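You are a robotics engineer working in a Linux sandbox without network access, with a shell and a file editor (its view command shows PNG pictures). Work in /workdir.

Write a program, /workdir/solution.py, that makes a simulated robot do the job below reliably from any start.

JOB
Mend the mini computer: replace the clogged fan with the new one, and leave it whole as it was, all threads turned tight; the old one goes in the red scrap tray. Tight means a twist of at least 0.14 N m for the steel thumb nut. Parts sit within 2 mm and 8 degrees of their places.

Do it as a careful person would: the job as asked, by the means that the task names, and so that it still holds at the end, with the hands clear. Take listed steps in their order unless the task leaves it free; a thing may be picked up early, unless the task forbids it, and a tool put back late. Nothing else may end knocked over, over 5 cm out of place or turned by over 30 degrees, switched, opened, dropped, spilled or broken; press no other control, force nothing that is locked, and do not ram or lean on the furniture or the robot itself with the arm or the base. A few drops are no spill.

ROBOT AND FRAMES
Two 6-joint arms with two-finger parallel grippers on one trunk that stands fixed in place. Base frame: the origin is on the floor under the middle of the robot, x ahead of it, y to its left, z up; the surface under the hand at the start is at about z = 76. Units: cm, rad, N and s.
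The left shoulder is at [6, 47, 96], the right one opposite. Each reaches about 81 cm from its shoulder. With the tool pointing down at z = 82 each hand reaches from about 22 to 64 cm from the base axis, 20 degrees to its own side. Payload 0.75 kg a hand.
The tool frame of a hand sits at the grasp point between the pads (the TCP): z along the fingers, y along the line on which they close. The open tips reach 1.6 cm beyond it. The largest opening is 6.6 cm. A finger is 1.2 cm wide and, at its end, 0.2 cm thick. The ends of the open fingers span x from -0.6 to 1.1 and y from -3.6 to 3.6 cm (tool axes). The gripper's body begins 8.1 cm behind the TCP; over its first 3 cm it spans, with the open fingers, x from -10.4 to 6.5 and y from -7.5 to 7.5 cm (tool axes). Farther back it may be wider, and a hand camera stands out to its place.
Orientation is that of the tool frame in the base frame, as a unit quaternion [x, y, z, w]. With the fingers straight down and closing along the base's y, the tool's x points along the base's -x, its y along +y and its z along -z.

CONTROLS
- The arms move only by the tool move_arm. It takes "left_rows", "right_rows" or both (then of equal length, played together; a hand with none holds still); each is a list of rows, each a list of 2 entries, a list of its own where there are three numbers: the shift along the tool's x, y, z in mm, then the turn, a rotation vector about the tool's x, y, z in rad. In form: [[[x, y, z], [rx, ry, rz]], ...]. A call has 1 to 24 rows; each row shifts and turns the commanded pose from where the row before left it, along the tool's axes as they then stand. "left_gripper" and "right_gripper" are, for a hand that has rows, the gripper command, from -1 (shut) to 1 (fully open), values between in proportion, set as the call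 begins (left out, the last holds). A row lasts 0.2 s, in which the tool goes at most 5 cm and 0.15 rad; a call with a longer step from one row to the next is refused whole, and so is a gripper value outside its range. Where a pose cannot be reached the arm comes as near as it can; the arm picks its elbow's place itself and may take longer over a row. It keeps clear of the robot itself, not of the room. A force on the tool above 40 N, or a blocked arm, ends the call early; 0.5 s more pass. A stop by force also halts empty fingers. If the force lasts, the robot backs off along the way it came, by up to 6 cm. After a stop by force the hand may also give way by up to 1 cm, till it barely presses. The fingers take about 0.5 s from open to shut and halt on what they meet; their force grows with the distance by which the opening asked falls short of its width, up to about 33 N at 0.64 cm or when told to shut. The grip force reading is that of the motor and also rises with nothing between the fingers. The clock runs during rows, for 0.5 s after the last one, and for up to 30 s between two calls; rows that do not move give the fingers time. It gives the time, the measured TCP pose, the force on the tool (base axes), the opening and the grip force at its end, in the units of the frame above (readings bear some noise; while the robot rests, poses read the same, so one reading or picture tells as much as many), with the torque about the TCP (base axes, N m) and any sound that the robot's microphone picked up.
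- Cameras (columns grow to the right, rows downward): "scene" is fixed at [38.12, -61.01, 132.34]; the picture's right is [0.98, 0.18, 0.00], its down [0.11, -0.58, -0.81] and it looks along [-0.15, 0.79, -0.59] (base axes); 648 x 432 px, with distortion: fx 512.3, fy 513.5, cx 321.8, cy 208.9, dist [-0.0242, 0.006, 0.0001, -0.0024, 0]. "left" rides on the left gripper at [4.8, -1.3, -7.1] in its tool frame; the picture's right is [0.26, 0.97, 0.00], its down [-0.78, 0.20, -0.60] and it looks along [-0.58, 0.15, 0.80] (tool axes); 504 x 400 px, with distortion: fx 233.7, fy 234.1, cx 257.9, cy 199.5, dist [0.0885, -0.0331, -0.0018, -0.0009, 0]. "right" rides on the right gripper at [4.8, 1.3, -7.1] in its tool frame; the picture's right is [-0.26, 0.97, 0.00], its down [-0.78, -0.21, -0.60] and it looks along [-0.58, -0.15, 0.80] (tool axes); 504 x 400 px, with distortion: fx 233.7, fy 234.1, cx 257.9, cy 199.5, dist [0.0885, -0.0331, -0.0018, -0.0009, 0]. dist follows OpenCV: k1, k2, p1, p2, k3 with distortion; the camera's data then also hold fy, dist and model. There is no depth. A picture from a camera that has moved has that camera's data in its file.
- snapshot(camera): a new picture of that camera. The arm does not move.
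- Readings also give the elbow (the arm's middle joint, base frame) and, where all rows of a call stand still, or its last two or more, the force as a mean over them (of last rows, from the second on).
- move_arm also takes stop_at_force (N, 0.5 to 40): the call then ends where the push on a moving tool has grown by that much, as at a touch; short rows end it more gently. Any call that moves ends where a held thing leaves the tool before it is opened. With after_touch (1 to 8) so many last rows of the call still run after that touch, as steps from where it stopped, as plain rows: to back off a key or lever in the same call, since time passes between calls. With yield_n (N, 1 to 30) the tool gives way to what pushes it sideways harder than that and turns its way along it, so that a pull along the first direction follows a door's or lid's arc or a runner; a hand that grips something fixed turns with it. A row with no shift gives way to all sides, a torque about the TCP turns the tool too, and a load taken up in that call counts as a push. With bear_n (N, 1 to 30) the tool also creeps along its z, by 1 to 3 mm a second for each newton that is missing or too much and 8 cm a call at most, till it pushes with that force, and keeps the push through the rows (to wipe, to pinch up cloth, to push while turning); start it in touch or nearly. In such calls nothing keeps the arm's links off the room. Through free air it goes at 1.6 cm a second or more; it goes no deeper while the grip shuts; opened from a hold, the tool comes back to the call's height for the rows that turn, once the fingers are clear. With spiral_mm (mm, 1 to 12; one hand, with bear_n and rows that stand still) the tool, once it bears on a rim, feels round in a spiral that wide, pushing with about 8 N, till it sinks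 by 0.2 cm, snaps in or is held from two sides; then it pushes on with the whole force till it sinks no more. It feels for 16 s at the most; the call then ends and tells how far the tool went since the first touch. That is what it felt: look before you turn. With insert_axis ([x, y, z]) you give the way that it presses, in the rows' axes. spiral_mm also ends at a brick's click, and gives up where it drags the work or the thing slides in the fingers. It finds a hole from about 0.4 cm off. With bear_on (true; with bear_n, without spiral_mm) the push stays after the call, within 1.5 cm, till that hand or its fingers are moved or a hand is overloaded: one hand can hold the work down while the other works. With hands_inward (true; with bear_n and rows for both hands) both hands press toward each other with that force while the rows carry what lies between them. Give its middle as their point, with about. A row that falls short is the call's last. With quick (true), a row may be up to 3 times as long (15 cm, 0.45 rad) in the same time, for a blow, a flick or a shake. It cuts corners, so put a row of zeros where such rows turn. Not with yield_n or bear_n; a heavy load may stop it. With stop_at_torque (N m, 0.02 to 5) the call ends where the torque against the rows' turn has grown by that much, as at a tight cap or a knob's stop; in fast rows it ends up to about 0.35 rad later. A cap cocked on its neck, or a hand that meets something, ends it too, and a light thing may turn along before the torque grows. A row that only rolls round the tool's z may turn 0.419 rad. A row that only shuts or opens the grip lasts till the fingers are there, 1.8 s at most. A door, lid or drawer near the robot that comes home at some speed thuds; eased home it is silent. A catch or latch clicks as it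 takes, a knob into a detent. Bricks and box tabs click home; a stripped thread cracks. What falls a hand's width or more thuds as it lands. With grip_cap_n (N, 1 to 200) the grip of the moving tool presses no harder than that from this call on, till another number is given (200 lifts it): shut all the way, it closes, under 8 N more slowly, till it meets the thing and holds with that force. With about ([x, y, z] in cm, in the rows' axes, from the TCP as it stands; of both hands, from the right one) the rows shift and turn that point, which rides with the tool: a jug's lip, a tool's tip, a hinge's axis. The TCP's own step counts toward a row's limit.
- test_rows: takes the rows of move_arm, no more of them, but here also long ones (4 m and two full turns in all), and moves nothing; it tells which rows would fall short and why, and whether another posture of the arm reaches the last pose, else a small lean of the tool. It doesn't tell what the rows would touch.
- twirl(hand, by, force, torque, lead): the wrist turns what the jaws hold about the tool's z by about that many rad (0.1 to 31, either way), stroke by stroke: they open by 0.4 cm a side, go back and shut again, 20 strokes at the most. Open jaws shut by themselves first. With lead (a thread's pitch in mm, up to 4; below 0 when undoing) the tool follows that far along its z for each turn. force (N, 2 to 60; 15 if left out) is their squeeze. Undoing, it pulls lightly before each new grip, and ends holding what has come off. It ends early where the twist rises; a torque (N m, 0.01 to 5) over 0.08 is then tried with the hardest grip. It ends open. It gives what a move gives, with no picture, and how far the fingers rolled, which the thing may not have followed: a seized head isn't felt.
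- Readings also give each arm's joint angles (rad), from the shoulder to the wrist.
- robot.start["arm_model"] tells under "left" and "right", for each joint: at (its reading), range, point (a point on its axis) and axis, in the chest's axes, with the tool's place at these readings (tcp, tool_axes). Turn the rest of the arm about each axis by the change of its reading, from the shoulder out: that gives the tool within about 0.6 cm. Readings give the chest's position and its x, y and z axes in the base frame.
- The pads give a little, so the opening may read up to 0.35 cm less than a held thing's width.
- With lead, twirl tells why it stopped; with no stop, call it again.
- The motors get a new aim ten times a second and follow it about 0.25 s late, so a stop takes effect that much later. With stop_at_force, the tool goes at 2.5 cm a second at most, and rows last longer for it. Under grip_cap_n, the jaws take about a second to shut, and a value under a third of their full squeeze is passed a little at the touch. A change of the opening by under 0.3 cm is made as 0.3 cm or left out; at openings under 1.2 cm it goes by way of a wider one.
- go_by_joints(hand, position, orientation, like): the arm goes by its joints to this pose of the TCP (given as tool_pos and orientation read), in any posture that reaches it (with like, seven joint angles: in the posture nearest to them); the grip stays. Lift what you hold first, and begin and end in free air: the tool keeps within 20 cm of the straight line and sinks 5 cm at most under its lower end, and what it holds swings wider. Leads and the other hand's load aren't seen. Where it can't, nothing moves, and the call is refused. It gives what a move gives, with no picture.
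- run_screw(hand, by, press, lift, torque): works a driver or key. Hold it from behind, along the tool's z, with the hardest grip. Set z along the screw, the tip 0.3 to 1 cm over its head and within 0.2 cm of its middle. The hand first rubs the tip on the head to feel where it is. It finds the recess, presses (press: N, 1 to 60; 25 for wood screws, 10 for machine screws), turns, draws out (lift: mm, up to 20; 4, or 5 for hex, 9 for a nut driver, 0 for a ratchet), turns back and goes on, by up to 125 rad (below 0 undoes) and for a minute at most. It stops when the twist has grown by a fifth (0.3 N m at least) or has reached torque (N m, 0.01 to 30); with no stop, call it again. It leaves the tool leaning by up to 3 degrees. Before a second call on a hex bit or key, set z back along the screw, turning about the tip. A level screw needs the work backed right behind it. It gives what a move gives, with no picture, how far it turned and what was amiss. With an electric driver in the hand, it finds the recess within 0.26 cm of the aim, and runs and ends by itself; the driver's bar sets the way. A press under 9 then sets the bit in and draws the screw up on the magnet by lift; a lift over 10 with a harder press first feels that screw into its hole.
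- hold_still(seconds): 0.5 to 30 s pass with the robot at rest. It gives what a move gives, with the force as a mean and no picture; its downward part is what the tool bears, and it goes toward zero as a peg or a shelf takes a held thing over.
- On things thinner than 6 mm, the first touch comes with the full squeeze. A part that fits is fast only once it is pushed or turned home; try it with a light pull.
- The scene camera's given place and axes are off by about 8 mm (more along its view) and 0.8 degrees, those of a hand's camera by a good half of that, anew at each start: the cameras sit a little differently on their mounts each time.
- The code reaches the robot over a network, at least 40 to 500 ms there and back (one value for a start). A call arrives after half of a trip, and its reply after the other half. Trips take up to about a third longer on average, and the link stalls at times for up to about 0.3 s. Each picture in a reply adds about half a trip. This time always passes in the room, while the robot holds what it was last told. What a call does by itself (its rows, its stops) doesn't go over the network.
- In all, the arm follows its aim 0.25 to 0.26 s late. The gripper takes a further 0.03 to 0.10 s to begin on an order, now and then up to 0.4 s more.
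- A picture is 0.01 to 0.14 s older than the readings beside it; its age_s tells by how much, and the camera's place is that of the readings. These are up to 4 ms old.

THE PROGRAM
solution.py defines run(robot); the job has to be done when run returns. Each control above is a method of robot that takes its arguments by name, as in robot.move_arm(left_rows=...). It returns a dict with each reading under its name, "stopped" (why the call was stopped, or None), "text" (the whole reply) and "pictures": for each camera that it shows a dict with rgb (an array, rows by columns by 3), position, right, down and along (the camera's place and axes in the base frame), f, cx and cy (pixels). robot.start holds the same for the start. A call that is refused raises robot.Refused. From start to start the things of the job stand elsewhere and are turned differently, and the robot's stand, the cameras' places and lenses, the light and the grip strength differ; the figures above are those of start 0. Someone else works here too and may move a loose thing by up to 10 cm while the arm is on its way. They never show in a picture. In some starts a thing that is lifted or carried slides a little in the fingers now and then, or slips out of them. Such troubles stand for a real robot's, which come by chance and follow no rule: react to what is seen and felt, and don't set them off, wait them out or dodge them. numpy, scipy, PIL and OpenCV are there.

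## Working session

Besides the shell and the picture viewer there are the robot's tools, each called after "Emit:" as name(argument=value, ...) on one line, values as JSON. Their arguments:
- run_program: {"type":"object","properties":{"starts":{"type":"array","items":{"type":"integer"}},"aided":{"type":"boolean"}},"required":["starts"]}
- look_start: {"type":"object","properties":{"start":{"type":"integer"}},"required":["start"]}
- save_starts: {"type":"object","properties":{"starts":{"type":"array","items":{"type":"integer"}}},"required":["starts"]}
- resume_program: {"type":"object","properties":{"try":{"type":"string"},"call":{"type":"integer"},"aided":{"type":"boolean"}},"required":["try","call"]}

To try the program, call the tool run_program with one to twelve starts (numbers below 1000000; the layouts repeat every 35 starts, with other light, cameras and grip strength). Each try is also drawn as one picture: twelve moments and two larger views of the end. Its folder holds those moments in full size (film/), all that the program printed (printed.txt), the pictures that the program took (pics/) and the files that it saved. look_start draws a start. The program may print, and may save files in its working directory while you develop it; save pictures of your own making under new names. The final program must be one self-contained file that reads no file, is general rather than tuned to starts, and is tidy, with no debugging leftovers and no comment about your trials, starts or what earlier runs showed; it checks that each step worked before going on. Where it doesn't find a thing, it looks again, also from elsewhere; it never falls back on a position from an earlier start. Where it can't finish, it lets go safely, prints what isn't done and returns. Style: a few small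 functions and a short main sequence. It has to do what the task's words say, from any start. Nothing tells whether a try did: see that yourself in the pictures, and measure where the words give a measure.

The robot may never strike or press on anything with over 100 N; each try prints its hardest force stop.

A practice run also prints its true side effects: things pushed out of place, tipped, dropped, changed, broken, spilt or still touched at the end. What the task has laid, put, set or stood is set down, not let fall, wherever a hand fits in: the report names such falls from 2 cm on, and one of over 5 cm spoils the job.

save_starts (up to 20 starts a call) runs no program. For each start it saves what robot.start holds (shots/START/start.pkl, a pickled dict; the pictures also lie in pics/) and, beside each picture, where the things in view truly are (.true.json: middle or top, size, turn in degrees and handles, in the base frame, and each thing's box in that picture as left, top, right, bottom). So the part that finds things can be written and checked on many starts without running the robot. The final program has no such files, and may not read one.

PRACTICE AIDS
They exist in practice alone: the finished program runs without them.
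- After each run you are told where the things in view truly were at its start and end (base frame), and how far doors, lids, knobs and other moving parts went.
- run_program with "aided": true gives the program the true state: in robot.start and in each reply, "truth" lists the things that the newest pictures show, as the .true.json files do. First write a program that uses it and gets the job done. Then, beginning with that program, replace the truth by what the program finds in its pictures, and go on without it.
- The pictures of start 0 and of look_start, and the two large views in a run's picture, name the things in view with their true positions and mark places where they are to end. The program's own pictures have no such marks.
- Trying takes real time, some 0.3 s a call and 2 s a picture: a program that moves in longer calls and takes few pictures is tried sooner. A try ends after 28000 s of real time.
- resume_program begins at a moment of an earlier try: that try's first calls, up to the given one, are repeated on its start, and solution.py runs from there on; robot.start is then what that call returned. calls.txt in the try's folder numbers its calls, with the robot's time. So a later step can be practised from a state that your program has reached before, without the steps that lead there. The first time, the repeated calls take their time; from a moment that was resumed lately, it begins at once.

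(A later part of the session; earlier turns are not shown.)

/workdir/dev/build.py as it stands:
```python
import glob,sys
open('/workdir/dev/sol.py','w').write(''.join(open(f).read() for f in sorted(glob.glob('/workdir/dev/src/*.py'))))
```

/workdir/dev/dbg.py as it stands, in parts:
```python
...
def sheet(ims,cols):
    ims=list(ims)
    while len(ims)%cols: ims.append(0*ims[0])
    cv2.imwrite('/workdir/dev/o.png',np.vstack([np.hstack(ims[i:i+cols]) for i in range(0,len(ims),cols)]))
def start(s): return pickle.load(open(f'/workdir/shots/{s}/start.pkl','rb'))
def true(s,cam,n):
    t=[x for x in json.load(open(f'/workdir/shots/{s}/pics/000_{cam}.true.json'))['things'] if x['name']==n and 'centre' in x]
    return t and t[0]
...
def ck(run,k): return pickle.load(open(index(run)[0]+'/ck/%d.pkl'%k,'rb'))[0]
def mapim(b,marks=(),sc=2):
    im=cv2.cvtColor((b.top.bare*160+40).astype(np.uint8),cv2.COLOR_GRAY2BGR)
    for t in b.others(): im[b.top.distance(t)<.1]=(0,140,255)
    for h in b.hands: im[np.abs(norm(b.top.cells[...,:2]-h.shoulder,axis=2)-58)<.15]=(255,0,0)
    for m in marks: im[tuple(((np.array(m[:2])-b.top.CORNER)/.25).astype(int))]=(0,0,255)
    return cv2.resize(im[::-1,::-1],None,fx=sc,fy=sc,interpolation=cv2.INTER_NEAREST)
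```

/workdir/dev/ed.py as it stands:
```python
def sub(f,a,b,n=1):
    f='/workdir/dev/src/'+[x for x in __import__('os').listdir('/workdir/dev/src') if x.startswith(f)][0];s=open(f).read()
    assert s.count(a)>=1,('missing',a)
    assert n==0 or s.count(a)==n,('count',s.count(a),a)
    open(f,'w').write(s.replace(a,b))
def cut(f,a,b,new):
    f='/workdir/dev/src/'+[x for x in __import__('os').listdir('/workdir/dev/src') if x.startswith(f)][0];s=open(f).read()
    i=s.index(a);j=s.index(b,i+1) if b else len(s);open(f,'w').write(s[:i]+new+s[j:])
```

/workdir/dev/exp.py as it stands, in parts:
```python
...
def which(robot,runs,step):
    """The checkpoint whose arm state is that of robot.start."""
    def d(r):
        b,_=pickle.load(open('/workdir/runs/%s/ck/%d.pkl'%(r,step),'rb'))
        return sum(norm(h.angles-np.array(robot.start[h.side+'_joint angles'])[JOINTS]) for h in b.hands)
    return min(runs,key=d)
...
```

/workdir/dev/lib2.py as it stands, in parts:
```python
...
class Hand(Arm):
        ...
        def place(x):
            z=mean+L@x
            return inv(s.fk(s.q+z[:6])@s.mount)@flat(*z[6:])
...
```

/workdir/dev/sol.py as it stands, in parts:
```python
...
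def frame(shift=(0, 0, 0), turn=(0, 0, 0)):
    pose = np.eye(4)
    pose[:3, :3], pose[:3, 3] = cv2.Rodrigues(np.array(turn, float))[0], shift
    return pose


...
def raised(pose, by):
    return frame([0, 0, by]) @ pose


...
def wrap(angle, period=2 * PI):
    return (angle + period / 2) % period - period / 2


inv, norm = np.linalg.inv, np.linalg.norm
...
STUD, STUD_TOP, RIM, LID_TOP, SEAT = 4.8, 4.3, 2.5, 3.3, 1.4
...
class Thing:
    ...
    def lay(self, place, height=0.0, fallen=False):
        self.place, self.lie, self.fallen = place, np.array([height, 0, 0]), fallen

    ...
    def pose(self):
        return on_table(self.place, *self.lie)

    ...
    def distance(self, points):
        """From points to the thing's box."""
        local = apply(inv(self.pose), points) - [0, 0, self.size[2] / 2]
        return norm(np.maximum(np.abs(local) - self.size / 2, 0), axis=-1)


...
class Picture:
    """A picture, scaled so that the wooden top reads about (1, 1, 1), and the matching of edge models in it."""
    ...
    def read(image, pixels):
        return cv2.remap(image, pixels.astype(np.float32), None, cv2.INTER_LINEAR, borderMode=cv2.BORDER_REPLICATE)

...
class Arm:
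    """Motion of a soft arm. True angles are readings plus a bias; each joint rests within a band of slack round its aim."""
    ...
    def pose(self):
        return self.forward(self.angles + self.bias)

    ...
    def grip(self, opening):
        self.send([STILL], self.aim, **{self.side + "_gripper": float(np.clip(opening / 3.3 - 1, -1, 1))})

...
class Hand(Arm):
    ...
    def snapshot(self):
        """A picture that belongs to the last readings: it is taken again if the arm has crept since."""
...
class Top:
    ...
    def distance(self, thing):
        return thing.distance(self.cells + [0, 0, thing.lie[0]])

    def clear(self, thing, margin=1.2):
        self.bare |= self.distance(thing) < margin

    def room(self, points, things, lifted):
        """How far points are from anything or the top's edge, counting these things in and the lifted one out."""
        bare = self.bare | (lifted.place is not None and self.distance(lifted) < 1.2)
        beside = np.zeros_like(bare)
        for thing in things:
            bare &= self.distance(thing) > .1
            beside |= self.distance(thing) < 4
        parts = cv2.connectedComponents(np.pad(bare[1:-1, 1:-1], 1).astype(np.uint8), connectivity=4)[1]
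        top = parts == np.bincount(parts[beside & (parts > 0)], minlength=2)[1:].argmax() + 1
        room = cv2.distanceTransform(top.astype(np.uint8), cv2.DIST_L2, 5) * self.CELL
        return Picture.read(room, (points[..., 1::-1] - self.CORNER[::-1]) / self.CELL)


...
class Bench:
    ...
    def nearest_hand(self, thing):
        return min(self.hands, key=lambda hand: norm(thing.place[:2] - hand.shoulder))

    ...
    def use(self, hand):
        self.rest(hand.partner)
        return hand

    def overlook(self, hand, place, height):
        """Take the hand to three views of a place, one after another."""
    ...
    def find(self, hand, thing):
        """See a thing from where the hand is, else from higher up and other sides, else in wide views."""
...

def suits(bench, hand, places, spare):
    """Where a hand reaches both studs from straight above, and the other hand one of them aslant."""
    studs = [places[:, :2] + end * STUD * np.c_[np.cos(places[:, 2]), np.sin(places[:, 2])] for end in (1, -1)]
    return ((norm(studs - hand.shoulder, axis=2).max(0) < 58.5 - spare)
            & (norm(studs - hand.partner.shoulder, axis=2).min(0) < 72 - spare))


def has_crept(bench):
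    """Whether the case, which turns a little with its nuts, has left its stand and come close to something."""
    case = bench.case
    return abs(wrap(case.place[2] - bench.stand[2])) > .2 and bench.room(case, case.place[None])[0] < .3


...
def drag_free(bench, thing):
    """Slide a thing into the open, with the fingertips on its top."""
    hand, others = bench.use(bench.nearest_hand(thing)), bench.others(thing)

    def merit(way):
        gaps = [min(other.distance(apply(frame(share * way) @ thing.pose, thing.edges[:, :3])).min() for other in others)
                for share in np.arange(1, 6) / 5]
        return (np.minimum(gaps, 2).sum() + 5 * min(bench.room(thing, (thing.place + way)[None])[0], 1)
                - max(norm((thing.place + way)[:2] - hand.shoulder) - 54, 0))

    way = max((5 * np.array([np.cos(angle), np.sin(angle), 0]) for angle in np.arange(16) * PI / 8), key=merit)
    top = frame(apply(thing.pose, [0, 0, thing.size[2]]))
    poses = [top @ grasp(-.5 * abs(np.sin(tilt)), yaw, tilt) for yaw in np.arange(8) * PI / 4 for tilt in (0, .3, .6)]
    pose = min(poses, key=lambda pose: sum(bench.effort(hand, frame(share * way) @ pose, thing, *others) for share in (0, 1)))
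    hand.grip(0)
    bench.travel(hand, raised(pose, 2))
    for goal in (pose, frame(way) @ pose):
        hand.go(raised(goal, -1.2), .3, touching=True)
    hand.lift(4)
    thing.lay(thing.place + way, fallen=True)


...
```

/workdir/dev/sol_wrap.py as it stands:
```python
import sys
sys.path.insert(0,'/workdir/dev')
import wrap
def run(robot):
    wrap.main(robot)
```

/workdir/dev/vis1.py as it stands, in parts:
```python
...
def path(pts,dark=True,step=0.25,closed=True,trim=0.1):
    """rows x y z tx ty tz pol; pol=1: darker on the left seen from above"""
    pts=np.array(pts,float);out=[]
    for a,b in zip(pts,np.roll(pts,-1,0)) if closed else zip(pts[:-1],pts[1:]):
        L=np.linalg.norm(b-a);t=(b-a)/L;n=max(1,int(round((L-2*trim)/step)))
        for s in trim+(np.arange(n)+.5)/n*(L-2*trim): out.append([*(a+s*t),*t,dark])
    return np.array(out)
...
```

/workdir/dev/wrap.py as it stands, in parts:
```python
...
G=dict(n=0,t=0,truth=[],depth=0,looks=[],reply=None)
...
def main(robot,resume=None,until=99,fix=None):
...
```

View /workdir/dev/o.png

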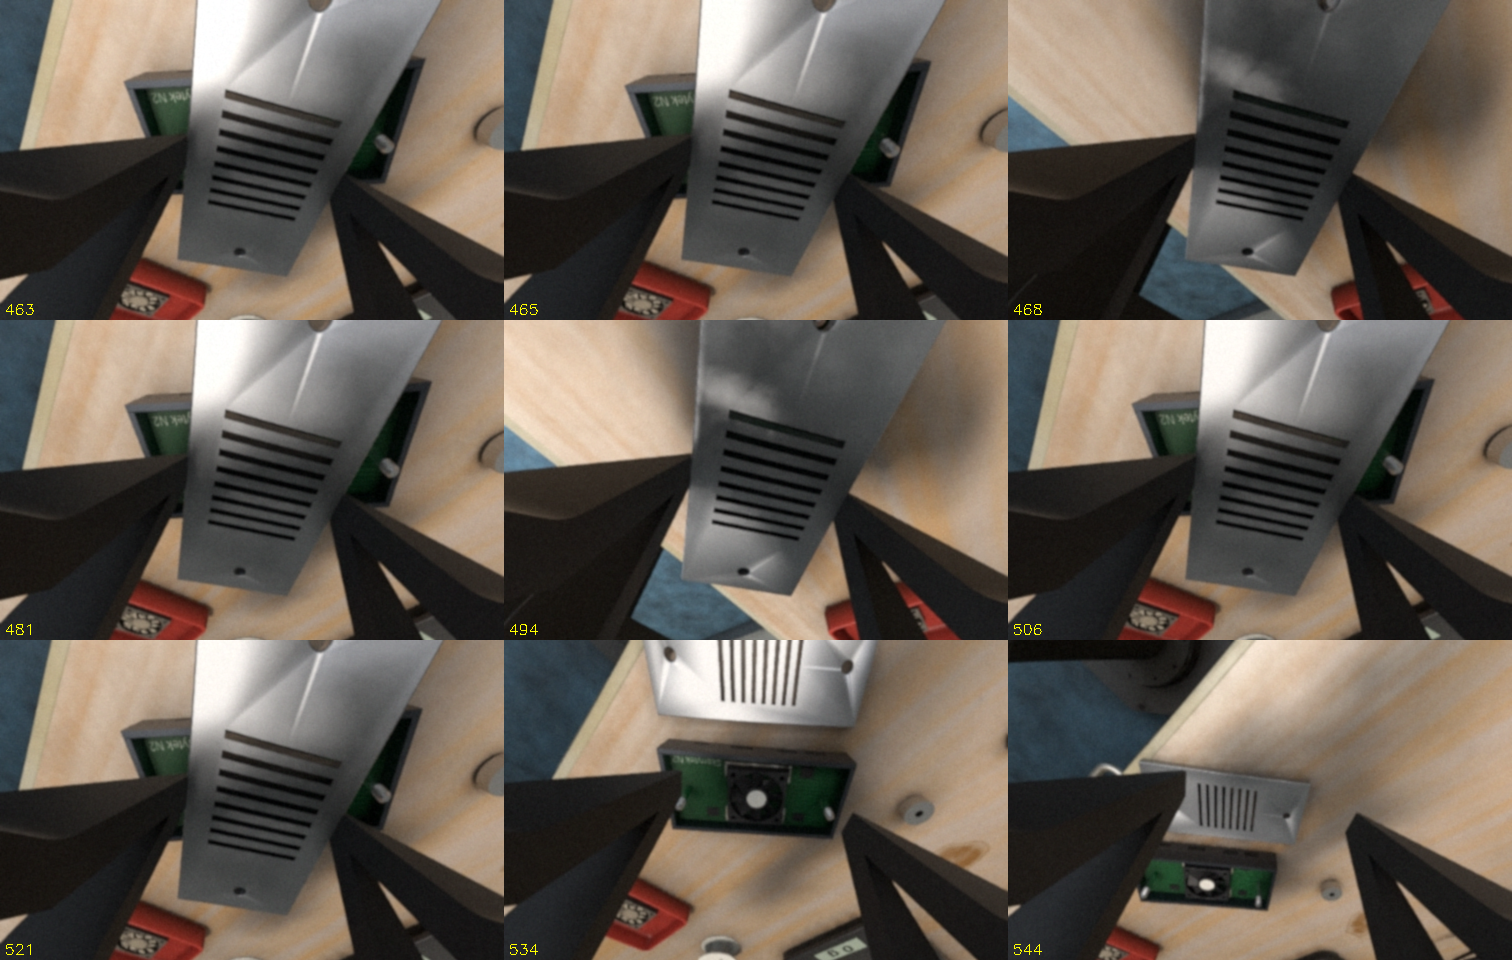

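```bash
cd /workdir; cat > solution.py <<'E'
def run(robot):
    print(robot.start['text'])
    robot.snapshot(camera='scene');robot.snapshot(camera='left')
E
cd dev; cat > edge_eval.py <<'E'
from dbg import *
def t(s,n):
    for cam in ('scene','left','right'):
        x=true(s,cam,n)
        if x: return np.r_[x['centre'][:2],np.radians(x['yaw'])]
def inside(top,place,radius):
    near=cv2.morphologyEx(np.uint8(top.bare&(norm(top.cells[...,:2]-place[:2],axis=2)<radius)),cv2.MORPH_OPEN,np.ones((7,7)))
    return cv2.fillConvexPoly(0*near,cv2.convexHull(cv2.findNonZero(near)),1)
for d in sorted(glob.glob('/workdir/runs/06[0127]_start*')):
    s=int(d.split('start')[1]);L=s%35;e=t(L,'empty white reel')[0]-23.5
    if L==28: continue
    out=[]
    for k in (1,8):
        try: b=ck(os.path.basename(d),k)
        except Exception as x: continue
        if b.case.place is None: continue
        j=int((b.case.place[1]-b.top.CORNER[1])/.25)
        out.append([18+.25*inside(b.top,b.case.place,r)[:,j].argmax()-e for r in (100,25,18)]+[18+.25*b.top.bare[:,j].argmax()-e, b.case.place[0]-e])
    print(s,L,*[np.array(o) for o in out])
E
python edge_eval.py
```

```text
57 22 [-1.5  -0.25 -0.25  0.75  9.66] [-1.5  -0.25 -0.25  1.    8.48]
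58 23 [-3.25 -0.5  -0.25 -0.25  9.42] [-3.  -0.5 -0.5  0.   5.4]
59 24 [-3.25 -0.25 -0.25  0.5  10.41] [-3.   -0.25 -0.25 -0.25  8.23]
61 26 [-0.75 -0.25  0.    0.25 12.86] [-0.75 -0.25  0.   -0.25 12.79]
64 29 [-10.    -6.75  -5.75  -6.75   8.66] [-10.    -6.25  -5.25  -7.     9.67]
66 31 [-4.75 -3.25  0.   -1.75 14.58] [-3.5  -3.   -2.25 -2.75 15.32]
68 33 [-2.   -1.75  0.75 -2.25 17.94] [-2.   -1.5   0.5  -2.25 17.83]
69 34 [-1.   -1.   -0.75  0.   13.7 ] [-1.   -1.   -0.75  0.   10.93]
70 0 [-4.   -3.   -0.25 -1.5  15.1 ] [-3.25 -3.   -2.5  -2.5  14.9 ]
71 1 [-0.75 -0.5   1.   -0.25 18.9 ] [-0.5  -0.25  0.    0.   17.6 ]
72 2 [-4.25 -4.   -4.   -3.    9.16] [-4.25 -4.   -4.   -0.75 11.22]
73 3 [-0.25 -0.25 -0.25 -0.25 16.96] [-0.25 -0.25 -0.25 -0.25 13.43]
74 4 [-0.25 -0.25 -0.25  0.   15.49] [-0.25 -0.25 -0.25 -0.25 15.08]
75 5 [ 0.    0.    0.   -0.25 11.23] [ 0.    0.    0.    0.25 10.8 ]
76 6 [-0.75  0.25  4.    1.5  21.9 ] [-0.5   0.75  1.25  1.5  18.23]
77 7 [-4.   -4.   -2.25  0.5   7.56] [-1.75 -1.5  -1.5  -1.5   5.43]
78 8 [-7.5  -6.5  -6.   -6.5   8.24] [-7.5  -6.5  -6.25 -1.75  7.16]
79 9 [-1.   -0.75  0.25 -0.25 18.14] [-1.   -0.75 -0.5   0.   15.99]
80 10 [-6.   -4.   -3.75 -2.25  5.84] [-6.   -4.   -3.75 -2.5   5.73]
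81 11 [-0.5  -0.5   0.5   0.5  15.68] [-0.5  -0.5   0.    0.5  15.41]
82 12 [-4.25 -3.5   3.   -3.75 20.9 ] [-4.25 -3.5  -0.25 -3.   16.25]
83 13 [-4.25 -3.75 -3.5  -3.5   9.72] [-4.   -3.75 -3.75 -3.5   9.82]
84 14 [-7.   -6.25 -1.   -1.75 16.78] [-7.   -6.75 -6.75 -7.    7.29]
85 15 [-1.   -1.   -1.    0.25 10.54] [-1.  -1.  -1.   0.5  8.3]
86 16 [-1.75 -1.75  0.25  0.25 17.56] [-1.75 -1.75  0.    0.25 17.44]
87 17 [ 0.25  0.25  3.    0.5  20.97] [ 0.5   0.5   1.25  0.5  19.18]
88 18 [-6.25 -4.25 -2.5  -2.5  13.29] [-6.25 -4.5  -1.75 -1.75 16.05]
89 19 [-7.   -7.   -0.25 -7.   15.01] [-7.   -7.   -0.25 -7.   15.51]
90 20 [-1.75 -1.75  3.25 -1.   21.06] [-1.75 -1.75  2.75 -1.75 20.61]
91 21 [-0.5  -0.5  -0.5  -0.25  8.56]
92 22 [-0.25 -0.25 -0.25  0.75  9.49] [-0.25 -0.25 -0.25  1.    9.73]
93 23 [-1.25 -1.25 -1.25 -0.25  9.34] [-1.25 -1.25 -1.25 -0.25  5.98]
94 24 [-0.25 -0.25 -0.25  0.   10.2 ] [-0.5  -0.25 -0.25 -0.25 11.91]
95 25 [-2.5  -0.5   1.75 11.   18.57] [-2.5  -0.5   0.5   1.5  17.61]
96 26 [-3.   -2.75 -2.25  0.   12.89] [-2.75 -2.5  -2.25 -0.5   8.95]
100 30 [-0.75 -0.75 -0.75 -0.5  14.47] [-0.75 -0.75 -0.75 -0.75 13.78]
101 31 [-4.5  -3.5  -0.25 -2.25 14.61] [-4.5  -3.5  -2.25  0.25 11.28]
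102 32 [-0.25  0.    0.    1.   15.39] [-0.25 -0.25 -0.25  0.   13.95]
103 33 [-0.5  -0.25  0.75 -0.5  17.92] [-0.5  -0.5   0.5  -0.5  18.27]
104 34 [-0.5  -0.25 -0.25  0.   13.69] [-0.75 -0.25 -0.25 -0.25 13.98]
105 0 [-7.25 -4.75 -2.25 -3.5  13.37] [-7.25 -4.75 -2.25 -3.5  12.95]
106 1 [-0.5  -0.25  1.   -0.25 18.82] [-0.5  -0.25  1.25 -0.25 19.22]
107 2 [-4.75 -4.25 -3.75 -3.5   8.98] [-4.75 -4.25 -4.   -0.5   8.65]
108 3 [-7.   -7.   -0.5  -7.   16.76] [-7.   -7.   -0.75 -7.   14.25]
97 27 [-4.25 -3.25 -3.   -2.75 13.75] [-4.   -3.   -2.75 -3.   12.35]
99 29 [-7.25 -7.   -5.25 -6.5   8.65] [-7.25 -6.5  -5.75 -7.25  9.47]
```

Emit:
resume_program(try="068_start120", call=548, aided=true)

```text
start 120: the program ran to its end; ended at 941 s after 2 calls; force stops 1, the hardest at 40 N; side effects: none; picture: runs/069_start120/film.png
truly, at the start (base frame, cm): mini computer case middle [35.2, 5.2, 78.1], turned -151.0 degrees; vented lid middle [35.2, 5.2, 78.9], turned -151.0 degrees; new fan middle [48.5, -1.9, 76.5], turned -12.0 degrees; steel thumb nut middle [39.4, 7.5, 80.0], turned -151.0 degrees; steel thumb nut middle [31.0, 2.9, 80.0], turned -151.0 degrees; clogged fan middle [35.2, 5.2, 77.9], turned -151.0 degrees; red scrap tray top [36.0, -14.5, 76.4], turned 91.0 degrees; red scrap tray middle [36.0, -14.5, 77.1], turned 91.0 degrees; empty white reel middle [48.5, -14.5, 77.2], turned -70.0 degrees; mug middle [58.0, -22.0, 80.7], turned -120.0 degrees; kitchen scale tare button middle [57.4, -7.5, 77.9], slid to -0.0 (shut 0.0, open 0.2); soldering iron middle [61.1, 29.4, 79.9], turned -90.0 degrees; lid middle [72.0, -23.0, 97.0], turned -70.0 degrees; kitchen scale middle [66.0, -2.0, 76.9], turned -90.0 degrees;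 soldering iron rest middle [61.0, 31.0, 78.3], turned -90.0 degrees; green practice board middle [54.5, 41.5, 77.4], turned -90.0 degrees
truly, at the end (base frame, cm): mini computer case middle [35.3, 5.2, 78.1], turned -138.0 degrees; vented lid middle [31.5, 11.5, 76.4], turned -137.0 degrees; new fan middle [35.3, 5.2, 77.9], turned 42.0 degrees; steel thumb nut middle [45.1, 12.9, 76.6], turned 10.0 degrees; steel thumb nut middle [44.8, 20.3, 76.6], turned -173.0 degrees; clogged fan middle [36.2, -14.5, 76.9], turned -89.0 degrees; red scrap tray top [36.0, -14.5, 76.4], turned 91.0 degrees; red scrap tray middle [36.0, -14.5, 77.1], turned 91.0 degrees; top desk drawer middle [43.5, -6.9, 61.8], slid to 0.0 (shut 0.0, open 36.0); empty white reel middle [48.5, -14.5, 77.2], turned -70.0 degrees; kitchen scale tare button middle [57.4, -7.5, 77.9], slid to -0.0 (shut 0.0, open 0.2); soldering iron middle [61.1, 29.4, 79.9], turned -90.0 degrees; soldering iron rest middle [61.0, 31.0, 78.3], turned -90.0 degrees; kitchen scale middle [66.0, -2.0, 76.9], turned -90.0 degrees; green practice board middle [54.5, 41.5, 77.4], turned -90.0 degrees; steel board holder middle [54.5, 41.5, 76.7], turned -90.0 degrees
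truly, parts that move: kitchen scale tare button slides from 0 (shut) to 2 (open) mm: -0 at the start, -0 to -0 on the way, -0 at the end; soldering switch slides from 0 (shut) to 12 (open) mm: 0 at the start, 0 to 0 on the way, 0 at the end; top desk drawer slides from 0 (shut) to 360 (open) mm: 0 at the start, 0 to 0 on the way, 0 at the end
t: 940.0
left_tool_pos: [31.36, 11.36, 78.35]
left_orientation: [1.0, -0.02, 0.015, -0.008]
left_ft_force: [-1.6, 3.1, 0.4]
left_wrist_torque: [-0.15, -0.12, 0.0]
left_grip_width: 0.0
left_grip_force: 0.1
left_joint angles: [0.969, 0.565, 0.0, 1.726, -0.047, 0.846, -2.183]
left_elbow: [17.98, 29.6, 118.12]
right_tool_pos: [25.16, -32.6, 96.12]
right_orientation: [0.005, 1.0, 0.021, -0.005]
right_ft_force: [-1.2, 0.5, 1.0]
right_wrist_torque: [0.0, 0.01, -0.01]
right_grip_width: 4.78
right_grip_force: 0.0
right_joint angles: [0.611, -0.346, 0.0, 2.262, 0.044, 1.211, 0.604]
right_elbow: [2.21, -49.61, 126.22]
left joints allow a turn about the tool's z of: [0.873, -5.236]
chest position: [-0.0, -0.01, 96.0]
chest axes: [[1.0, 0.0, 0.0], [0.0, 1.0, 0.0], [0.0, 0.0, 1.0]]
stops so far: 1, the hardest at 40 N
stopped in row 14 (left hand): the force on the tool passed its limit at 40 N (the readings are from after the stop); the commanded pose is now the measured one
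```

```bash
cd /workdir/dev; python - <<'E'
from dbg import *
def t(s,n):
    for cam in ('scene','left','right'):
        x=true(s,cam,n)
        if x: return np.r_[x['centre'][:2],np.radians(x['yaw'])]
ims=[]
for s in (64,72,78,80,84,89,108,99,105,107,83,58):
    d=os.path.basename(glob.glob('/workdir/runs/06[0127]_start%d'%s)[0]);b=ck(d,1);e=t(s%35,'empty white reel')[0]-23.5
    im=mapim(b,sc=1);r=219-int((e-18)/.25);im[r,::3]=(0,0,255);cv2.putText(im,str(s),(4,16),0,.55,(0,255,255),2);ims.append(cv2.resize(im,None,fx=1.3,fy=1.3,interpolation=0))
sheet(ims,3)
E
```

```text
(no output)
```

View /workdir/dev/o.png

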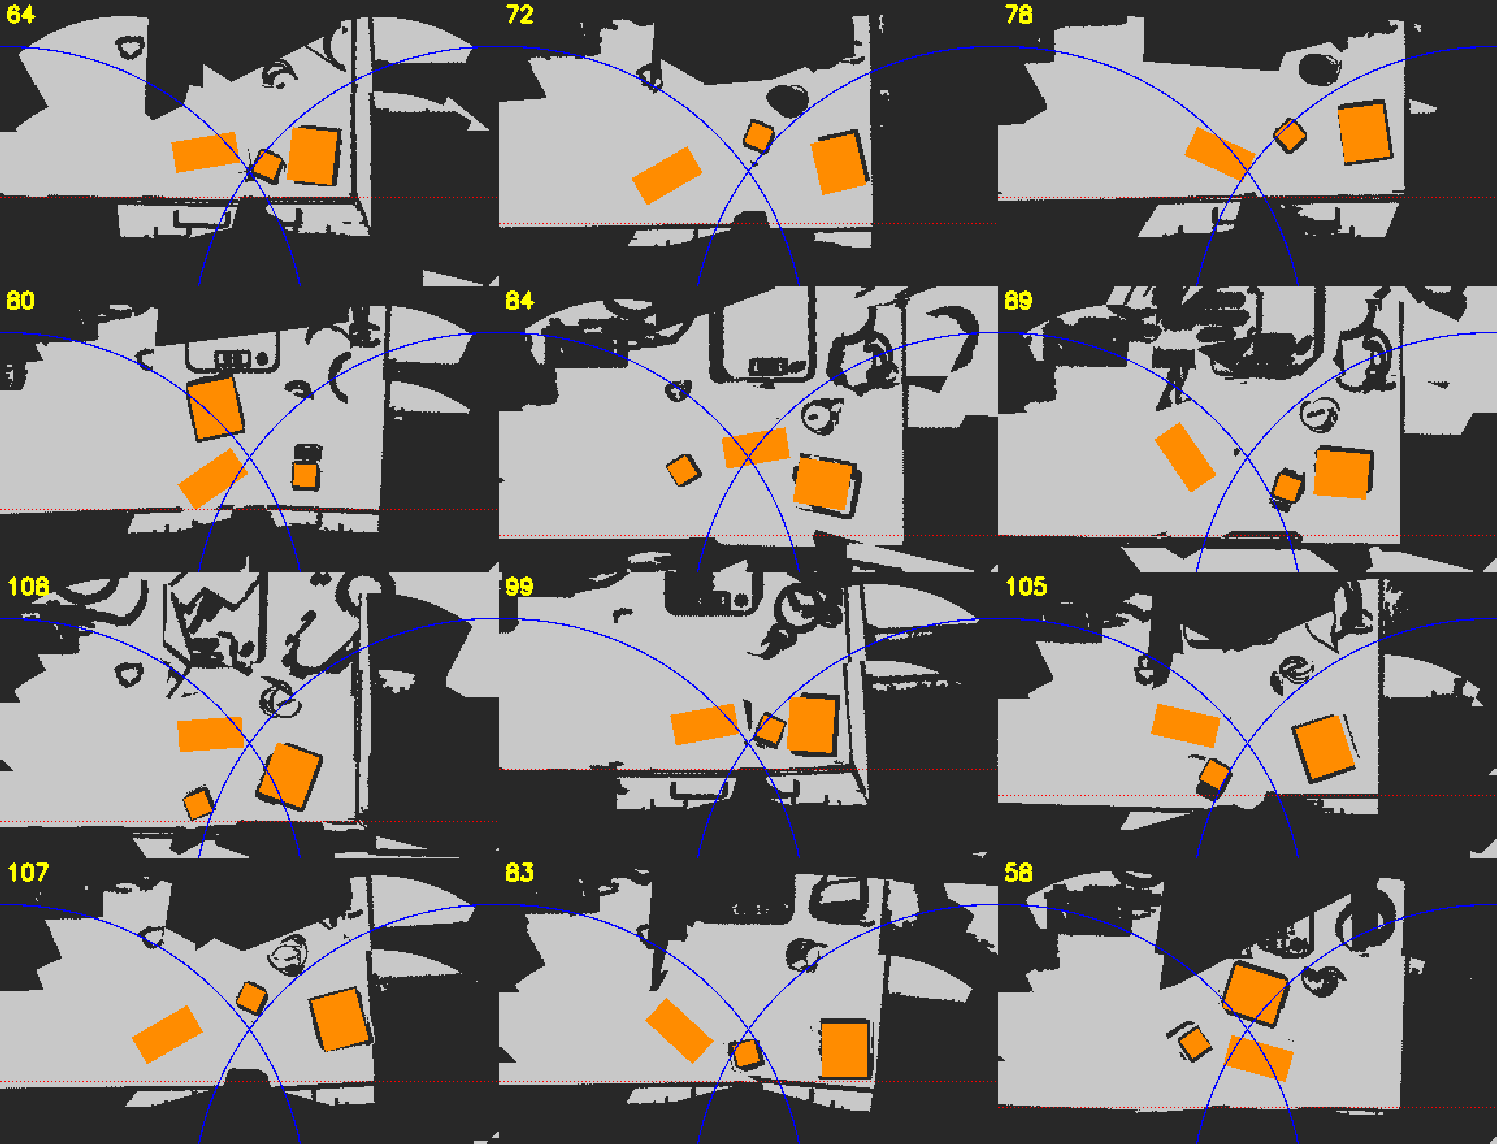

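```bash
cd /workdir/dev; cp -r src src_068; cp sol.py good_068.py; cat ed.py; python - <<'E'
from ed import *
cut('f','''    def clear(self, thing, margin=1.2):''','''        return Picture.read(room,''','''    def adjoining(self, bare, things):
        """The connected part of a map that adjoins these things most. The desk's front may pass for a part of its own."""
        beside = np.any([self.distance(thing) < 4 for thing in things], 0)
        parts = cv2.connectedComponents(np.pad(bare[1:-1, 1:-1], 1).astype(np.uint8), connectivity=4)[1]
        return parts == np.bincount(parts[beside & (parts > 0)], minlength=2)[1:].argmax() + 1

    def inland(self, thing):
        """A map of the distance to the top's edge, which is taken to be the hull of the bare part round a thing."""
        away = norm(self.cells[..., :2] - thing.place[:2], axis=2)
        part = np.uint8(self.adjoining(self.bare, [thing]) & (away < 22) | (away == away.min()))
        return self.depth(cv2.fillConvexPoly(0 * part, cv2.convexHull(cv2.findNonZero(part)), 1))

    def depth(self, part):
        return cv2.distanceTransform(np.uint8(part), cv2.DIST_L2, 5) * self.CELL

    def at(self, values, points):
        return Picture.read(values, (points[..., 1::-1] - self.CORNER[::-1]) / self.CELL)

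    def under(self, thing, margin=1.2):
        return (self.distance(thing) < margin) & (self.inland(thing) > .5)

    def clear(self, thing, margin=1.2):
        self.bare |= self.under(thing, margin)

    def room(self, points, things, lifted):
        """How far points are from anything or the top's edge, counting these things in and the lifted one out."""
        bare = self.bare | (lifted.place is not None and self.under(lifted))
        for thing in things:
            bare &= self.distance(thing) > .1
        return self.at(self.depth(self.adjoining(bare, things)), points)
#CUT
''')
E
tail -12 src/f_table.py
```

```text
def sub(f,a,b,n=1):
    f='/workdir/dev/src/'+[x for x in __import__('os').listdir('/workdir/dev/src') if x.startswith(f)][0];s=open(f).read()
    assert s.count(a)>=1,('missing',a)
    assert n==0 or s.count(a)==n,('count',s.count(a),a)
    open(f,'w').write(s.replace(a,b))
def cut(f,a,b,new):
    f='/workdir/dev/src/'+[x for x in __import__('os').listdir('/workdir/dev/src') if x.startswith(f)][0];s=open(f).read()
    i=s.index(a);j=s.index(b,i+1) if b else len(s);open(f,'w').write(s[:i]+new+s[j:])
        self.bare |= self.under(thing, margin)

    def room(self, points, things, lifted):
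        """How far points are from anything or the top's edge, counting these things in and the lifted one out."""
        bare = self.bare | (lifted.place is not None and self.under(lifted))
        for thing in things:
            bare &= self.distance(thing) > .1
        return self.at(self.depth(self.adjoining(bare, things)), points)
#CUT
        return Picture.read(room, (points[..., 1::-1] - self.CORNER[::-1]) / self.CELL)
```

```bash
cd /workdir/dev; python - <<'E'
from ed import *
cut('f','#CUT',None,'\n')
sub('h','''def suits(bench, hand, places, spare):
    """Where a hand reaches both studs from straight above, and the other hand one of them aslant."""
    studs = [places[:, :2] + end * STUD * np.c_[np.cos(places[:, 2]), np.sin(places[:, 2])] for end in (1, -1)]
    return ((norm(studs - hand.shoulder, axis=2).max(0) < 58.5 - spare)
            & (norm(studs - hand.partner.shoulder, axis=2).min(0) < 72 - spare))


def has_crept(bench):
    """Whether the case, which turns a little with its nuts, has left its stand and come close to something."""
    case = bench.case
    return abs(wrap(case.place[2] - bench.stand[2])) > .2 and bench.room(case, case.place[None])[0] < .3
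''','''def studs_at(places):
    return np.array([places[:, :2] + end * STUD * np.c_[np.cos(places[:, 2]), np.sin(places[:, 2])] for end in (1, -1)])


def is_steady(bench, places, spare=0):
    """Where both studs are so far from the top's edge that the case cannot tip over it when they are pressed."""
    return bench.top.at(bench.top.inland(bench.case), studs_at(places)).min(0) > 3.7 + spare


def suits(bench, hand, places, spare):
    """Where the case is steady, a hand reaches both studs from straight above, and the other hand one of them aslant."""
    studs = studs_at(places)
    return (is_steady(bench, places, spare) & (norm(studs - hand.shoulder, axis=2).max(0) < 58.5 - spare)
            & (norm(studs - hand.partner.shoulder, axis=2).min(0) < 72 - spare))


def has_crept(bench):
    """Whether the case, which turns a little with its nuts, has come close to the edge, or left its stand and come close to something."""
    place = bench.case.place[None]
    turned = abs(wrap(place[0, 2] - bench.stand[2])) > .2
    return not is_steady(bench, place)[0] or turned and bench.room(bench.case, place)[0] < .3
''')
E
python build.py; cat > edge_eval.py <<'E'
from dbg import *
import sol
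def t(s,n):
    for cam in ('scene','left','right'):
        x=true(s,cam,n)
        if x: return np.r_[x['centre'][:2],np.radians(x['yaw'])]
for d in sorted(glob.glob('/workdir/runs/'+sys.argv[1])):
    s=int(d.split('start')[1]);L=s%35;e=t(L,'empty white reel')[0]-23.5
    if L==28: continue
    out=[]
    for k in (1,2,4,7,8,9):
        try: b=ck(os.path.basename(d),k)
        except Exception as x: continue
        if b.case.place is None: continue
        st=studs_at(b.case.place[None]);m=b.top.at(b.top.inland(b.case),st).min();tr=st[...,0].min()-e
        out.append('%5.1f/%5.1f'%(m,tr))
    print('%3d %2d'%(s,L),*out)
E
python edge_eval.py '06[0127]_start*'
```

```text
 57 22   9.5/  9.0   9.6/  9.1   7.4/  6.6   7.3/  6.6   6.3/  5.6   6.5/  5.8
 58 23   8.6/  8.1   6.4/  5.8   4.2/  3.5   5.0/  4.3   5.3/  4.5   3.6/  2.8
 59 24  10.4/  9.9  11.0/ 10.6   6.1/  5.8   6.5/  6.0   5.8/  5.3  11.0/ 10.5
 61 26  10.8/ 10.3  11.0/ 10.5  10.7/ 10.2  10.7/ 10.2  10.0/  9.5   9.6/  9.1
 64 29   8.4/  7.9   7.3/  6.8  10.3/  9.6  10.0/  9.2   9.1/  8.4  10.5/  9.8
 66 31  13.2/ 12.5  13.0/ 12.2  11.8/ 11.6  12.2/ 11.9  13.9/ 14.3  13.2/ 13.7
 68 33  16.0/ 15.2  16.3/ 15.2  16.3/ 14.6  16.2/ 14.7  16.2/ 13.6  16.4/ 15.5
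 69 34  14.0/ 12.7  15.6/ 14.8  12.6/ 11.3  12.3/ 11.1  11.2/ 10.0  12.1/ 10.9
 70  0  14.6/ 13.7  14.3/ 15.8  13.2/ 13.8  14.3/ 13.5  14.1/ 13.3  14.2/ 13.5
 71  1  13.0/ 14.2  13.3/ 14.1  13.5/ 13.8  13.3/ 13.7  13.6/ 12.8  12.1/ 11.3
 72  2   7.5/  6.7   7.3/  6.3   9.6/  8.7  10.1/  9.1  10.2/  9.2   9.4/  8.4
 73  3  15.7/ 16.7  13.5/ 12.8  12.9/ 12.1  12.7/ 11.9  11.6/ 10.8  10.5/  9.7
 74  4  15.6/ 15.1  15.8/ 15.3  15.7/ 15.2  15.7/ 15.2  14.1/ 13.6  12.9/ 12.4
 75  5   7.7/  6.9   7.9/  7.1   7.5/  6.8   7.7/  7.0   8.3/  7.5   6.2/  5.4
 76  6   8.6/ 20.7  11.4/ 15.7  12.0/ 15.4  12.4/ 15.4  13.0/ 17.3  13.9/ 16.8
 77  7   8.5/  7.0   7.8/  6.5   7.2/  5.9   7.2/  6.0   6.6/  5.1   5.7/  4.2
 78  8   6.2/  6.2   9.0/  8.9   4.6/  4.4   5.0/  4.5   5.0/  4.5
 79  9  13.3/ 13.7  12.7/ 11.5  12.5/ 11.3  12.5/ 11.3  12.5/ 11.2  11.9/ 10.7
 80 10   7.0/  3.1   5.9/  2.1   5.6/  1.7   5.4/  1.6   6.9/  3.0   6.7/  2.6
 81 11  15.4/ 14.4  15.6/ 14.6  14.9/ 13.9  15.0/ 14.0  15.3/ 14.3  14.6/ 13.6
 82 12  16.6/ 18.7  15.7/ 15.2  15.4/ 14.9  13.2/ 12.7  13.5/ 13.0  12.5/ 12.0
 83 13   7.0/  6.5   7.5/  7.0   7.2/  6.7   7.2/  6.7   7.5/  7.0   5.6/  5.1
 84 14  17.2/ 16.0   7.0/  5.2   6.2/  4.5   6.8/  5.0   5.0/  3.3   4.2/  2.4
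 85 15   7.6/  6.5   8.3/  7.2   7.3/  7.0   6.8/  6.6   4.4/  4.2   4.0/  3.8
 86 16  13.1/ 14.4  13.0/ 13.9  14.7/ 13.0  14.8/ 12.9  13.6/ 14.3  14.2/ 12.6
 87 17  13.8/ 19.6  13.3/ 18.2  13.7/ 17.7  13.8/ 17.7  14.1/ 17.1  13.5/ 16.1
 88 18  15.3/ 12.6  12.8/ 14.2  11.8/ 14.4  11.0/ 14.7  11.3/ 13.5  15.1/ 12.5
 89 19  11.8/ 11.1  12.2/ 11.4  12.2/ 11.4  12.1/ 11.4  12.8/ 12.1  12.1/ 11.4
 90 20  17.0/ 19.8  16.8/ 19.3  17.3/ 20.9  17.2/ 21.1  17.1/ 20.1  17.2/ 19.6
 91 21   8.4/  7.4   7.9/  6.9   7.8/  6.7
 92 22   9.5/  9.0  10.4/  9.7   9.7/  9.2   9.9/  9.4   8.9/  8.1   9.0/  8.3
 93 23  10.1/  8.1   6.4/  4.6   6.5/  4.6   6.8/  5.0   7.0/  5.2   6.5/  4.7
 94 24  10.0/  9.8  11.3/ 10.6  10.0/  9.4   9.8/  9.1   8.6/  7.8   7.7/  7.0
 95 25  16.1/ 16.0  14.7/ 14.2  14.8/ 14.3  15.0/ 14.5  15.0/ 14.5  14.1/ 13.6
 96 26  10.7/ 10.5  12.2/ 11.9  11.5/ 11.2  11.8/ 11.3   6.9/  6.4   5.3/  4.8
100 30  11.3/ 10.3  11.1/ 10.1  11.3/ 10.3  11.3/ 10.3  11.0/ 10.0  10.3/  9.3
101 31  13.3/ 12.6   9.8/  9.3   9.0/  8.5   9.0/  8.7   7.6/  7.3   6.0/  5.8
102 32  15.1/ 14.8  11.3/ 10.9  10.2/  9.7  10.9/ 10.4  10.2/  9.7   9.1/  8.6
103 33  14.8/ 15.1  14.7/ 14.7  14.4/ 13.8  14.1/ 14.3  14.3/ 14.2  13.6/ 12.8
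104 34  13.4/ 12.7  14.8/ 14.6  14.9/ 13.7  14.5/ 13.5  14.3/ 13.1  14.5/ 13.6
105  0  15.0/ 12.3  14.2/ 14.7  13.7/ 15.4  13.8/ 15.6  15.1/ 12.4  15.3/ 12.6
106  1  14.6/ 14.1  14.5/ 14.8  14.2/ 14.5  14.3/ 14.6  14.1/ 14.5  14.1/ 13.6
107  2   7.8/  6.6   7.9/  6.7   7.7/  6.4   8.3/  7.1   6.6/  5.4   6.0/  4.7
108  3  17.0/ 16.4  14.4/ 12.9  13.3/ 11.8  13.3/ 11.8  13.3/ 11.8  12.1/ 10.6
 97 27  13.1/ 12.1  14.3/ 13.3  12.8/ 12.1  12.8/ 12.0  12.0/ 11.2  11.1/ 10.3
 99 29   8.0/  7.8   6.6/  6.3   5.8/  5.6   6.0/  5.5   6.7/  6.4   5.4/  5.2
```

```bash
cd /workdir/dev; python - <<'E'
from ed import *
sub('h','.min(0) > 3.7 + spare','.min(0) > 4 + spare')
sub('h','''    for goal in (pose, frame(way) @ pose):
        hand.go(raised(goal, -1.2), .3, touching=True)
''','''    for depth in np.arange(7) * .25:
        hand.go(raised(pose, -depth), .3, touching=True)
        if hand.push > 15:
            break
    hand.go(raised(frame(way) @ pose, -depth), .3, touching=True)
''')
E
python build.py; python dry.py 0 bad; python dry.py 1 all 10 8 15 13; tail -1 ../runs/067_start104/printed.txt; tail -1 ../runs/067_start108/printed.txt
cat > /workdir/solution.py <<'E'
import sys
sys.path.insert(0,'/workdir/dev')
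import wrap as W,sol,exp
from sol import *
def run(robot):
    def dragging(bench):
        go=Arm.go
        def g(h,goal,step=2.5,touching=False):
            go(h,goal,step,touching)
            if touching: print('  z %.2f want %.2f push %.1f'%(h.pose[2,3],goal[2,3],h.push),W.G['reply'][h.side+'_ft_force'][:2])
        Arm.go=g
        for thing in (bench.lid,bench.new_fan,bench.lid):
            hand=bench.use(bench.nearest_hand(thing));hand.grip(6.6);next(bench.overlook(hand,thing.place,9));bench.find(hand,thing)
            a=thing.place.copy();sol.drag_free(bench,thing);b=thing.place.copy();hand.grip(6.6);next(bench.overlook(hand,thing.place,9));bench.find(hand,thing)
            print(thing.name,np.round(a,1),'meant',np.round(b,1),'is',np.round(thing.place,1));thing.lay(thing.place)
        raise SystemExit
    sol.scrap_old_fan=dragging
    W.main(robot,resume=(exp.which(robot,['067_start104','067_start108'],4),4))
E
```

```text
15 l l:nut(45,12) l:nut(45,18) l:lid(35,19) GAP10 pull-0.5/0.6 l:old fan(39,-5) r:old fan(36,-14) l:new fan(51,23) {('fit_new_fan', 'left', 'iron'): (-0.5)}
22 l l:nut(46,16) l:nut(46,22) l:lid(35,23) GAP11 pull0.5/0.6 l:old fan(37,-7) {('scrap_old_fan', 'trunk'): 1}
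26 l l:nut(47,20) l:nut(34,4) l:lid(36,28) GAP10 pull0.5/0.6 l:old fan(34,-4) r:old fan(35,-19) l:new fan(31,-2) {('scrap_old_fan', 'trunk'): 1}
10 l l:case(38,7) l:nut(36,23) l:nut(36,-1) l:case(38,7) l:lid(46,19) GAP9 pull0.5/0.6 l:old fan(52,6) r:new fan(36,-8) l:new fan(52,27) 
8 l l:nut(41,25) l:case(45,8) l:nut(40,19) l:lid(52,22) GAP9 pull-0.5/0.6 l:old fan(40,-5) r:old fan(46,-21) l:new fan(46,31) 
15 l l:nut(45,12) l:nut(45,18) l:lid(34,17) GAP10 pull-0.2/0.6 l:old fan(40,-4) r:old fan(36,-14) l:new fan(51,23) {('fit_new_fan', 'left', 'iron'): (-0.5)}
13 l l:nut(50,19) l:nut(50,25) l:lid(40,27) GAP10 pull-0.2/0.6 l:old fan(37,-7) r:old fan(37,-18) 
calls 837 t 1362.7 cpu 100 0:0 1:55 2:190 3:298 4:331 5:407 6:445 7:522 8:692 9:825 10:835
calls 799 t 1280.5 cpu 96 0:0 1:101 2:218 3:328 4:358 5:411 6:483 7:522 8:634 9:768 10:798
```

```bash
cd /workdir/dev; python dry.py 0 all > /tmp/new.txt; cp sol.py /tmp/sol_new.py; cp good_068.py sol.py; python dry.py 0 all > /tmp/old.txt; cp /tmp/sol_new.py sol.py; diff /tmp/old.txt /tmp/new.txt; grep -c . /tmp/new.txt
```

```text
8,9c8,9
< 7 l r:case(36,4) l:nut(50,20) l:nut(46,6) l:lid(38,21) GAP9 pull0.5/0.6 l:old fan(42,-8) r:old fan(52,-3) l:case(37,-5) 
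< 8 l l:nut(41,25) l:nut(40,19) l:lid(51,17) GAP10 pull0.5/0.6 l:old fan(40,-10) r:old fan(46,-21) l:new fan(49,30) l:case(44,7) 
---
> 7 l l:case(39,4) l:nut(51,21) l:nut(46,26) l:lid(39,19) GAP10 pull0.5/0.6 l:old fan(40,-9) r:old fan(52,-3) l:case(37,-5) 
> 8 l l:nut(41,25) l:nut(40,19) l:lid(51,17) GAP10 pull0.5/0.6 l:old fan(40,-10) r:old fan(46,-21) l:new fan(49,30) l:case(45,8) l:case(43,5) 
11c11
< 10 l l:nut(36,26) l:nut(50,19) l:lid(40,17) GAP10 pull0.5/0.6 l:old fan(52,6) r:new fan(36,-2) 
---
> 10 l l:case(38,7) l:nut(36,23) l:nut(36,-1) l:lid(46,18) GAP10 pull0.5/0.6 l:old fan(52,6) r:new fan(37,-8) l:new fan(43,27) l:case(38,6) 
22c22
< 21 l r:case(32,2) l:nut(46,18) l:nut(41,24) l:lid(35,16) GAP10 pull0.5/0.6 l:old fan(47,6) l:new fan(33,25) 
---
> 21 l r:case(33,2) l:nut(45,18) l:nut(41,24) l:lid(35,15) GAP10 pull-0.5/0.6 l:old fan(47,6) l:new fan(33,24) l:case(34,0) 
24c24
< 23 l l:case(32,1) l:nut(45,13) l:nut(46,19) l:lid(35,21) GAP11 pull-0.5/0.6 l:old fan(47,0) l:case(34,-2) 
---
> 23 l l:case(34,1) l:nut(45,13) l:nut(45,19) l:case(34,1) l:lid(35,20) GAP10 pull0.5/0.6 l:old fan(47,0) l:case(34,-2) 
35
```

Emit:
resume_program(try="067_start104", call=331, aided=true)

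```text
start 104: the program ran to its end; ended at 687 s after 55 calls; force stops 0; side effects: none; picture: runs/070_start104/film.png
truly, at the start (base frame, cm): mini computer case middle [38.9, 6.9, 78.1], turned -103.0 degrees; vented lid middle [38.9, 6.9, 78.9], turned -103.0 degrees; new fan middle [28.7, 1.2, 76.5], turned 109.0 degrees; steel thumb nut middle [40.0, 11.5, 80.0], turned -103.0 degrees; steel thumb nut middle [37.8, 2.2, 80.0], turned -103.0 degrees; clogged fan middle [38.9, 6.9, 77.9], turned -103.0 degrees; red scrap tray top [35.4, -17.3, 76.4], turned 82.0 degrees; red scrap tray middle [35.4, -17.3, 77.1], turned 82.0 degrees; soldering iron middle [61.1, 29.5, 79.9], turned -90.0 degrees; empty white reel middle [48.5, -14.5, 77.2], turned -70.0 degrees; kitchen scale tare button middle [57.4, -7.5, 77.9], slid to -0.0 (shut 0.0, open 0.2); soldering iron rest middle [61.0, 31.0, 78.3], turned -90.0 degrees; green practice board middle [54.5, 41.5, 77.4], turned -90.0 degrees; steel board holder middle [54.5, 41.5, 76.7], turned -90.0 degrees; kitchen scale middle [66.0, -2.0, 76.9], turned -90.0 degrees; mug middle [58.0, -22.0, 80.7], turned -120.0 degrees
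truly, at the end (base frame, cm): mini computer case middle [42.0, 9.7, 78.1], turned -52.0 degrees; vented lid middle [50.1, 25.5, 76.4], turned 180.0 degrees; new fan middle [30.9, -3.8, 76.5], turned 108.0 degrees; steel thumb nut middle [36.2, 1.6, 76.6], turned -173.0 degrees; clogged fan middle [42.0, 9.7, 77.9], turned -52.0 degrees; red scrap tray top [35.4, -17.3, 76.4], turned 82.0 degrees; soldering iron middle [61.1, 29.5, 79.9], turned -90.0 degrees; soldering iron rest middle [61.0, 31.0, 78.3], turned -90.0 degrees; green practice board middle [54.5, 41.5, 77.4], turned -90.0 degrees; steel board holder middle [54.5, 41.5, 76.7], turned -90.0 degrees; red scrap tray middle [35.4, -17.3, 77.1], turned 82.0 degrees; white battery charger middle [67.0, 46.5, 77.7], turned -88.0 degrees; soldering iron lead middle [72.3, 16.6, 76.6]; spray head middle [79.5, 35.5, 88.3], slid to -0.0 (shut 0.0, open 0.5); soldering switch middle [79.9, 21.5, 82.6], slid to 0.0 (shut 0.0, open 1.2); flux remover spray bottle middle [79.5, 35.5, 81.6], turned -90.0 degrees
truly, parts that move: kitchen scale tare button slides from 0 (shut) to 2 (open) mm: -0 at the start, -0 to -0 on the way, -0 at the end; top desk drawer slides from 0 (shut) to 360 (open) mm: 0 at the start, 0 to 0 on the way, 0 at the end; soldering switch slides from 0 (shut) to 12 (open) mm: 0 at the start, 0 to 0 on the way, 0 at the end; middle desk drawer slides from 0 (shut) to 360 (open) mm: 0 at the start, 0 to 0 on the way, 0 at the end; spray head slides from 0 (shut) to 5 (open) mm: -0 at the start, -0 to -0 on the way, -0 at the end
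  z 78.50 want 78.40 push 1.8 [-3.0, 0.7]
  z 78.50 want 78.15 push 5.1 [2.6, -2.8]
  z 78.43 want 77.90 push 9.3 [1.3, -1.9]
  z 78.47 want 77.65 push 8.4 [-4.0, 2.8]
  z 78.47 want 77.40 push 14.2 [-6.2, 2.7]
  z 78.44 want 77.15 push 12.5 [-0.8, 0.1]
  z 78.44 want 76.90 push 17.5 [-4.7, 2.9]
  z 78.47 want 76.90 push 14.2 [-9.0, 2.5]
lid [43.3 22.8  0. ] meant [48.3 22.8  0. ] is [47.9 22.1  0. ]
  z 78.71 want 78.60 push -0.9 [-3.5, 6.8]
  z 78.79 want 78.35 push 0.9 [0.1, -0.4]
  z 78.71 want 78.10 push 3.0 [-2.4, 4.1]
  z 78.68 want 77.85 push 4.9 [-2.6, 5.2]
  z 78.68 want 77.60 push 7.1 [-1.7, 3.1]
  z 78.76 want 77.35 push 7.6 [-5.5, 8.5]
  z 78.72 want 77.10 push 12.8 [-1.6, 2.3]
  z 78.69 want 77.10 push 11.8 [1.4, -2.8]
new fan [28.8  1.2  0.3] meant [30.7 -3.4  0.3] is [31.1 -3.9  0.3]
  z 78.52 want 78.40 push -1.4 [-6.6, 3.9]
  z 78.52 want 78.15 push 7.2 [4.6, -2.6]
  z 78.52 want 77.90 push 3.0 [-3.7, 1.2]
  z 78.52 want 77.65 push 7.5 [-2.7, 1.7]
  z 78.52 want 77.40 push 11.3 [-2.3, 2.2]
  z 78.52 want 77.15 push 8.1 [-9.2, 4.1]
  z 78.49 want 76.90 push 12.7 [-7.1, 3.4]
  z 78.53 want 76.90 push 11.4 [-5.4, -4.4]
lid [47.7 22.2  0. ] meant [49.7 26.8  0. ] is [50.2 25.5  0. ]
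calls 386 t 687.0 cpu 15 4:331
```

```bash
cd /workdir/dev; cp sol_wrap.py ../solution.py
```

```text
(no output)
```

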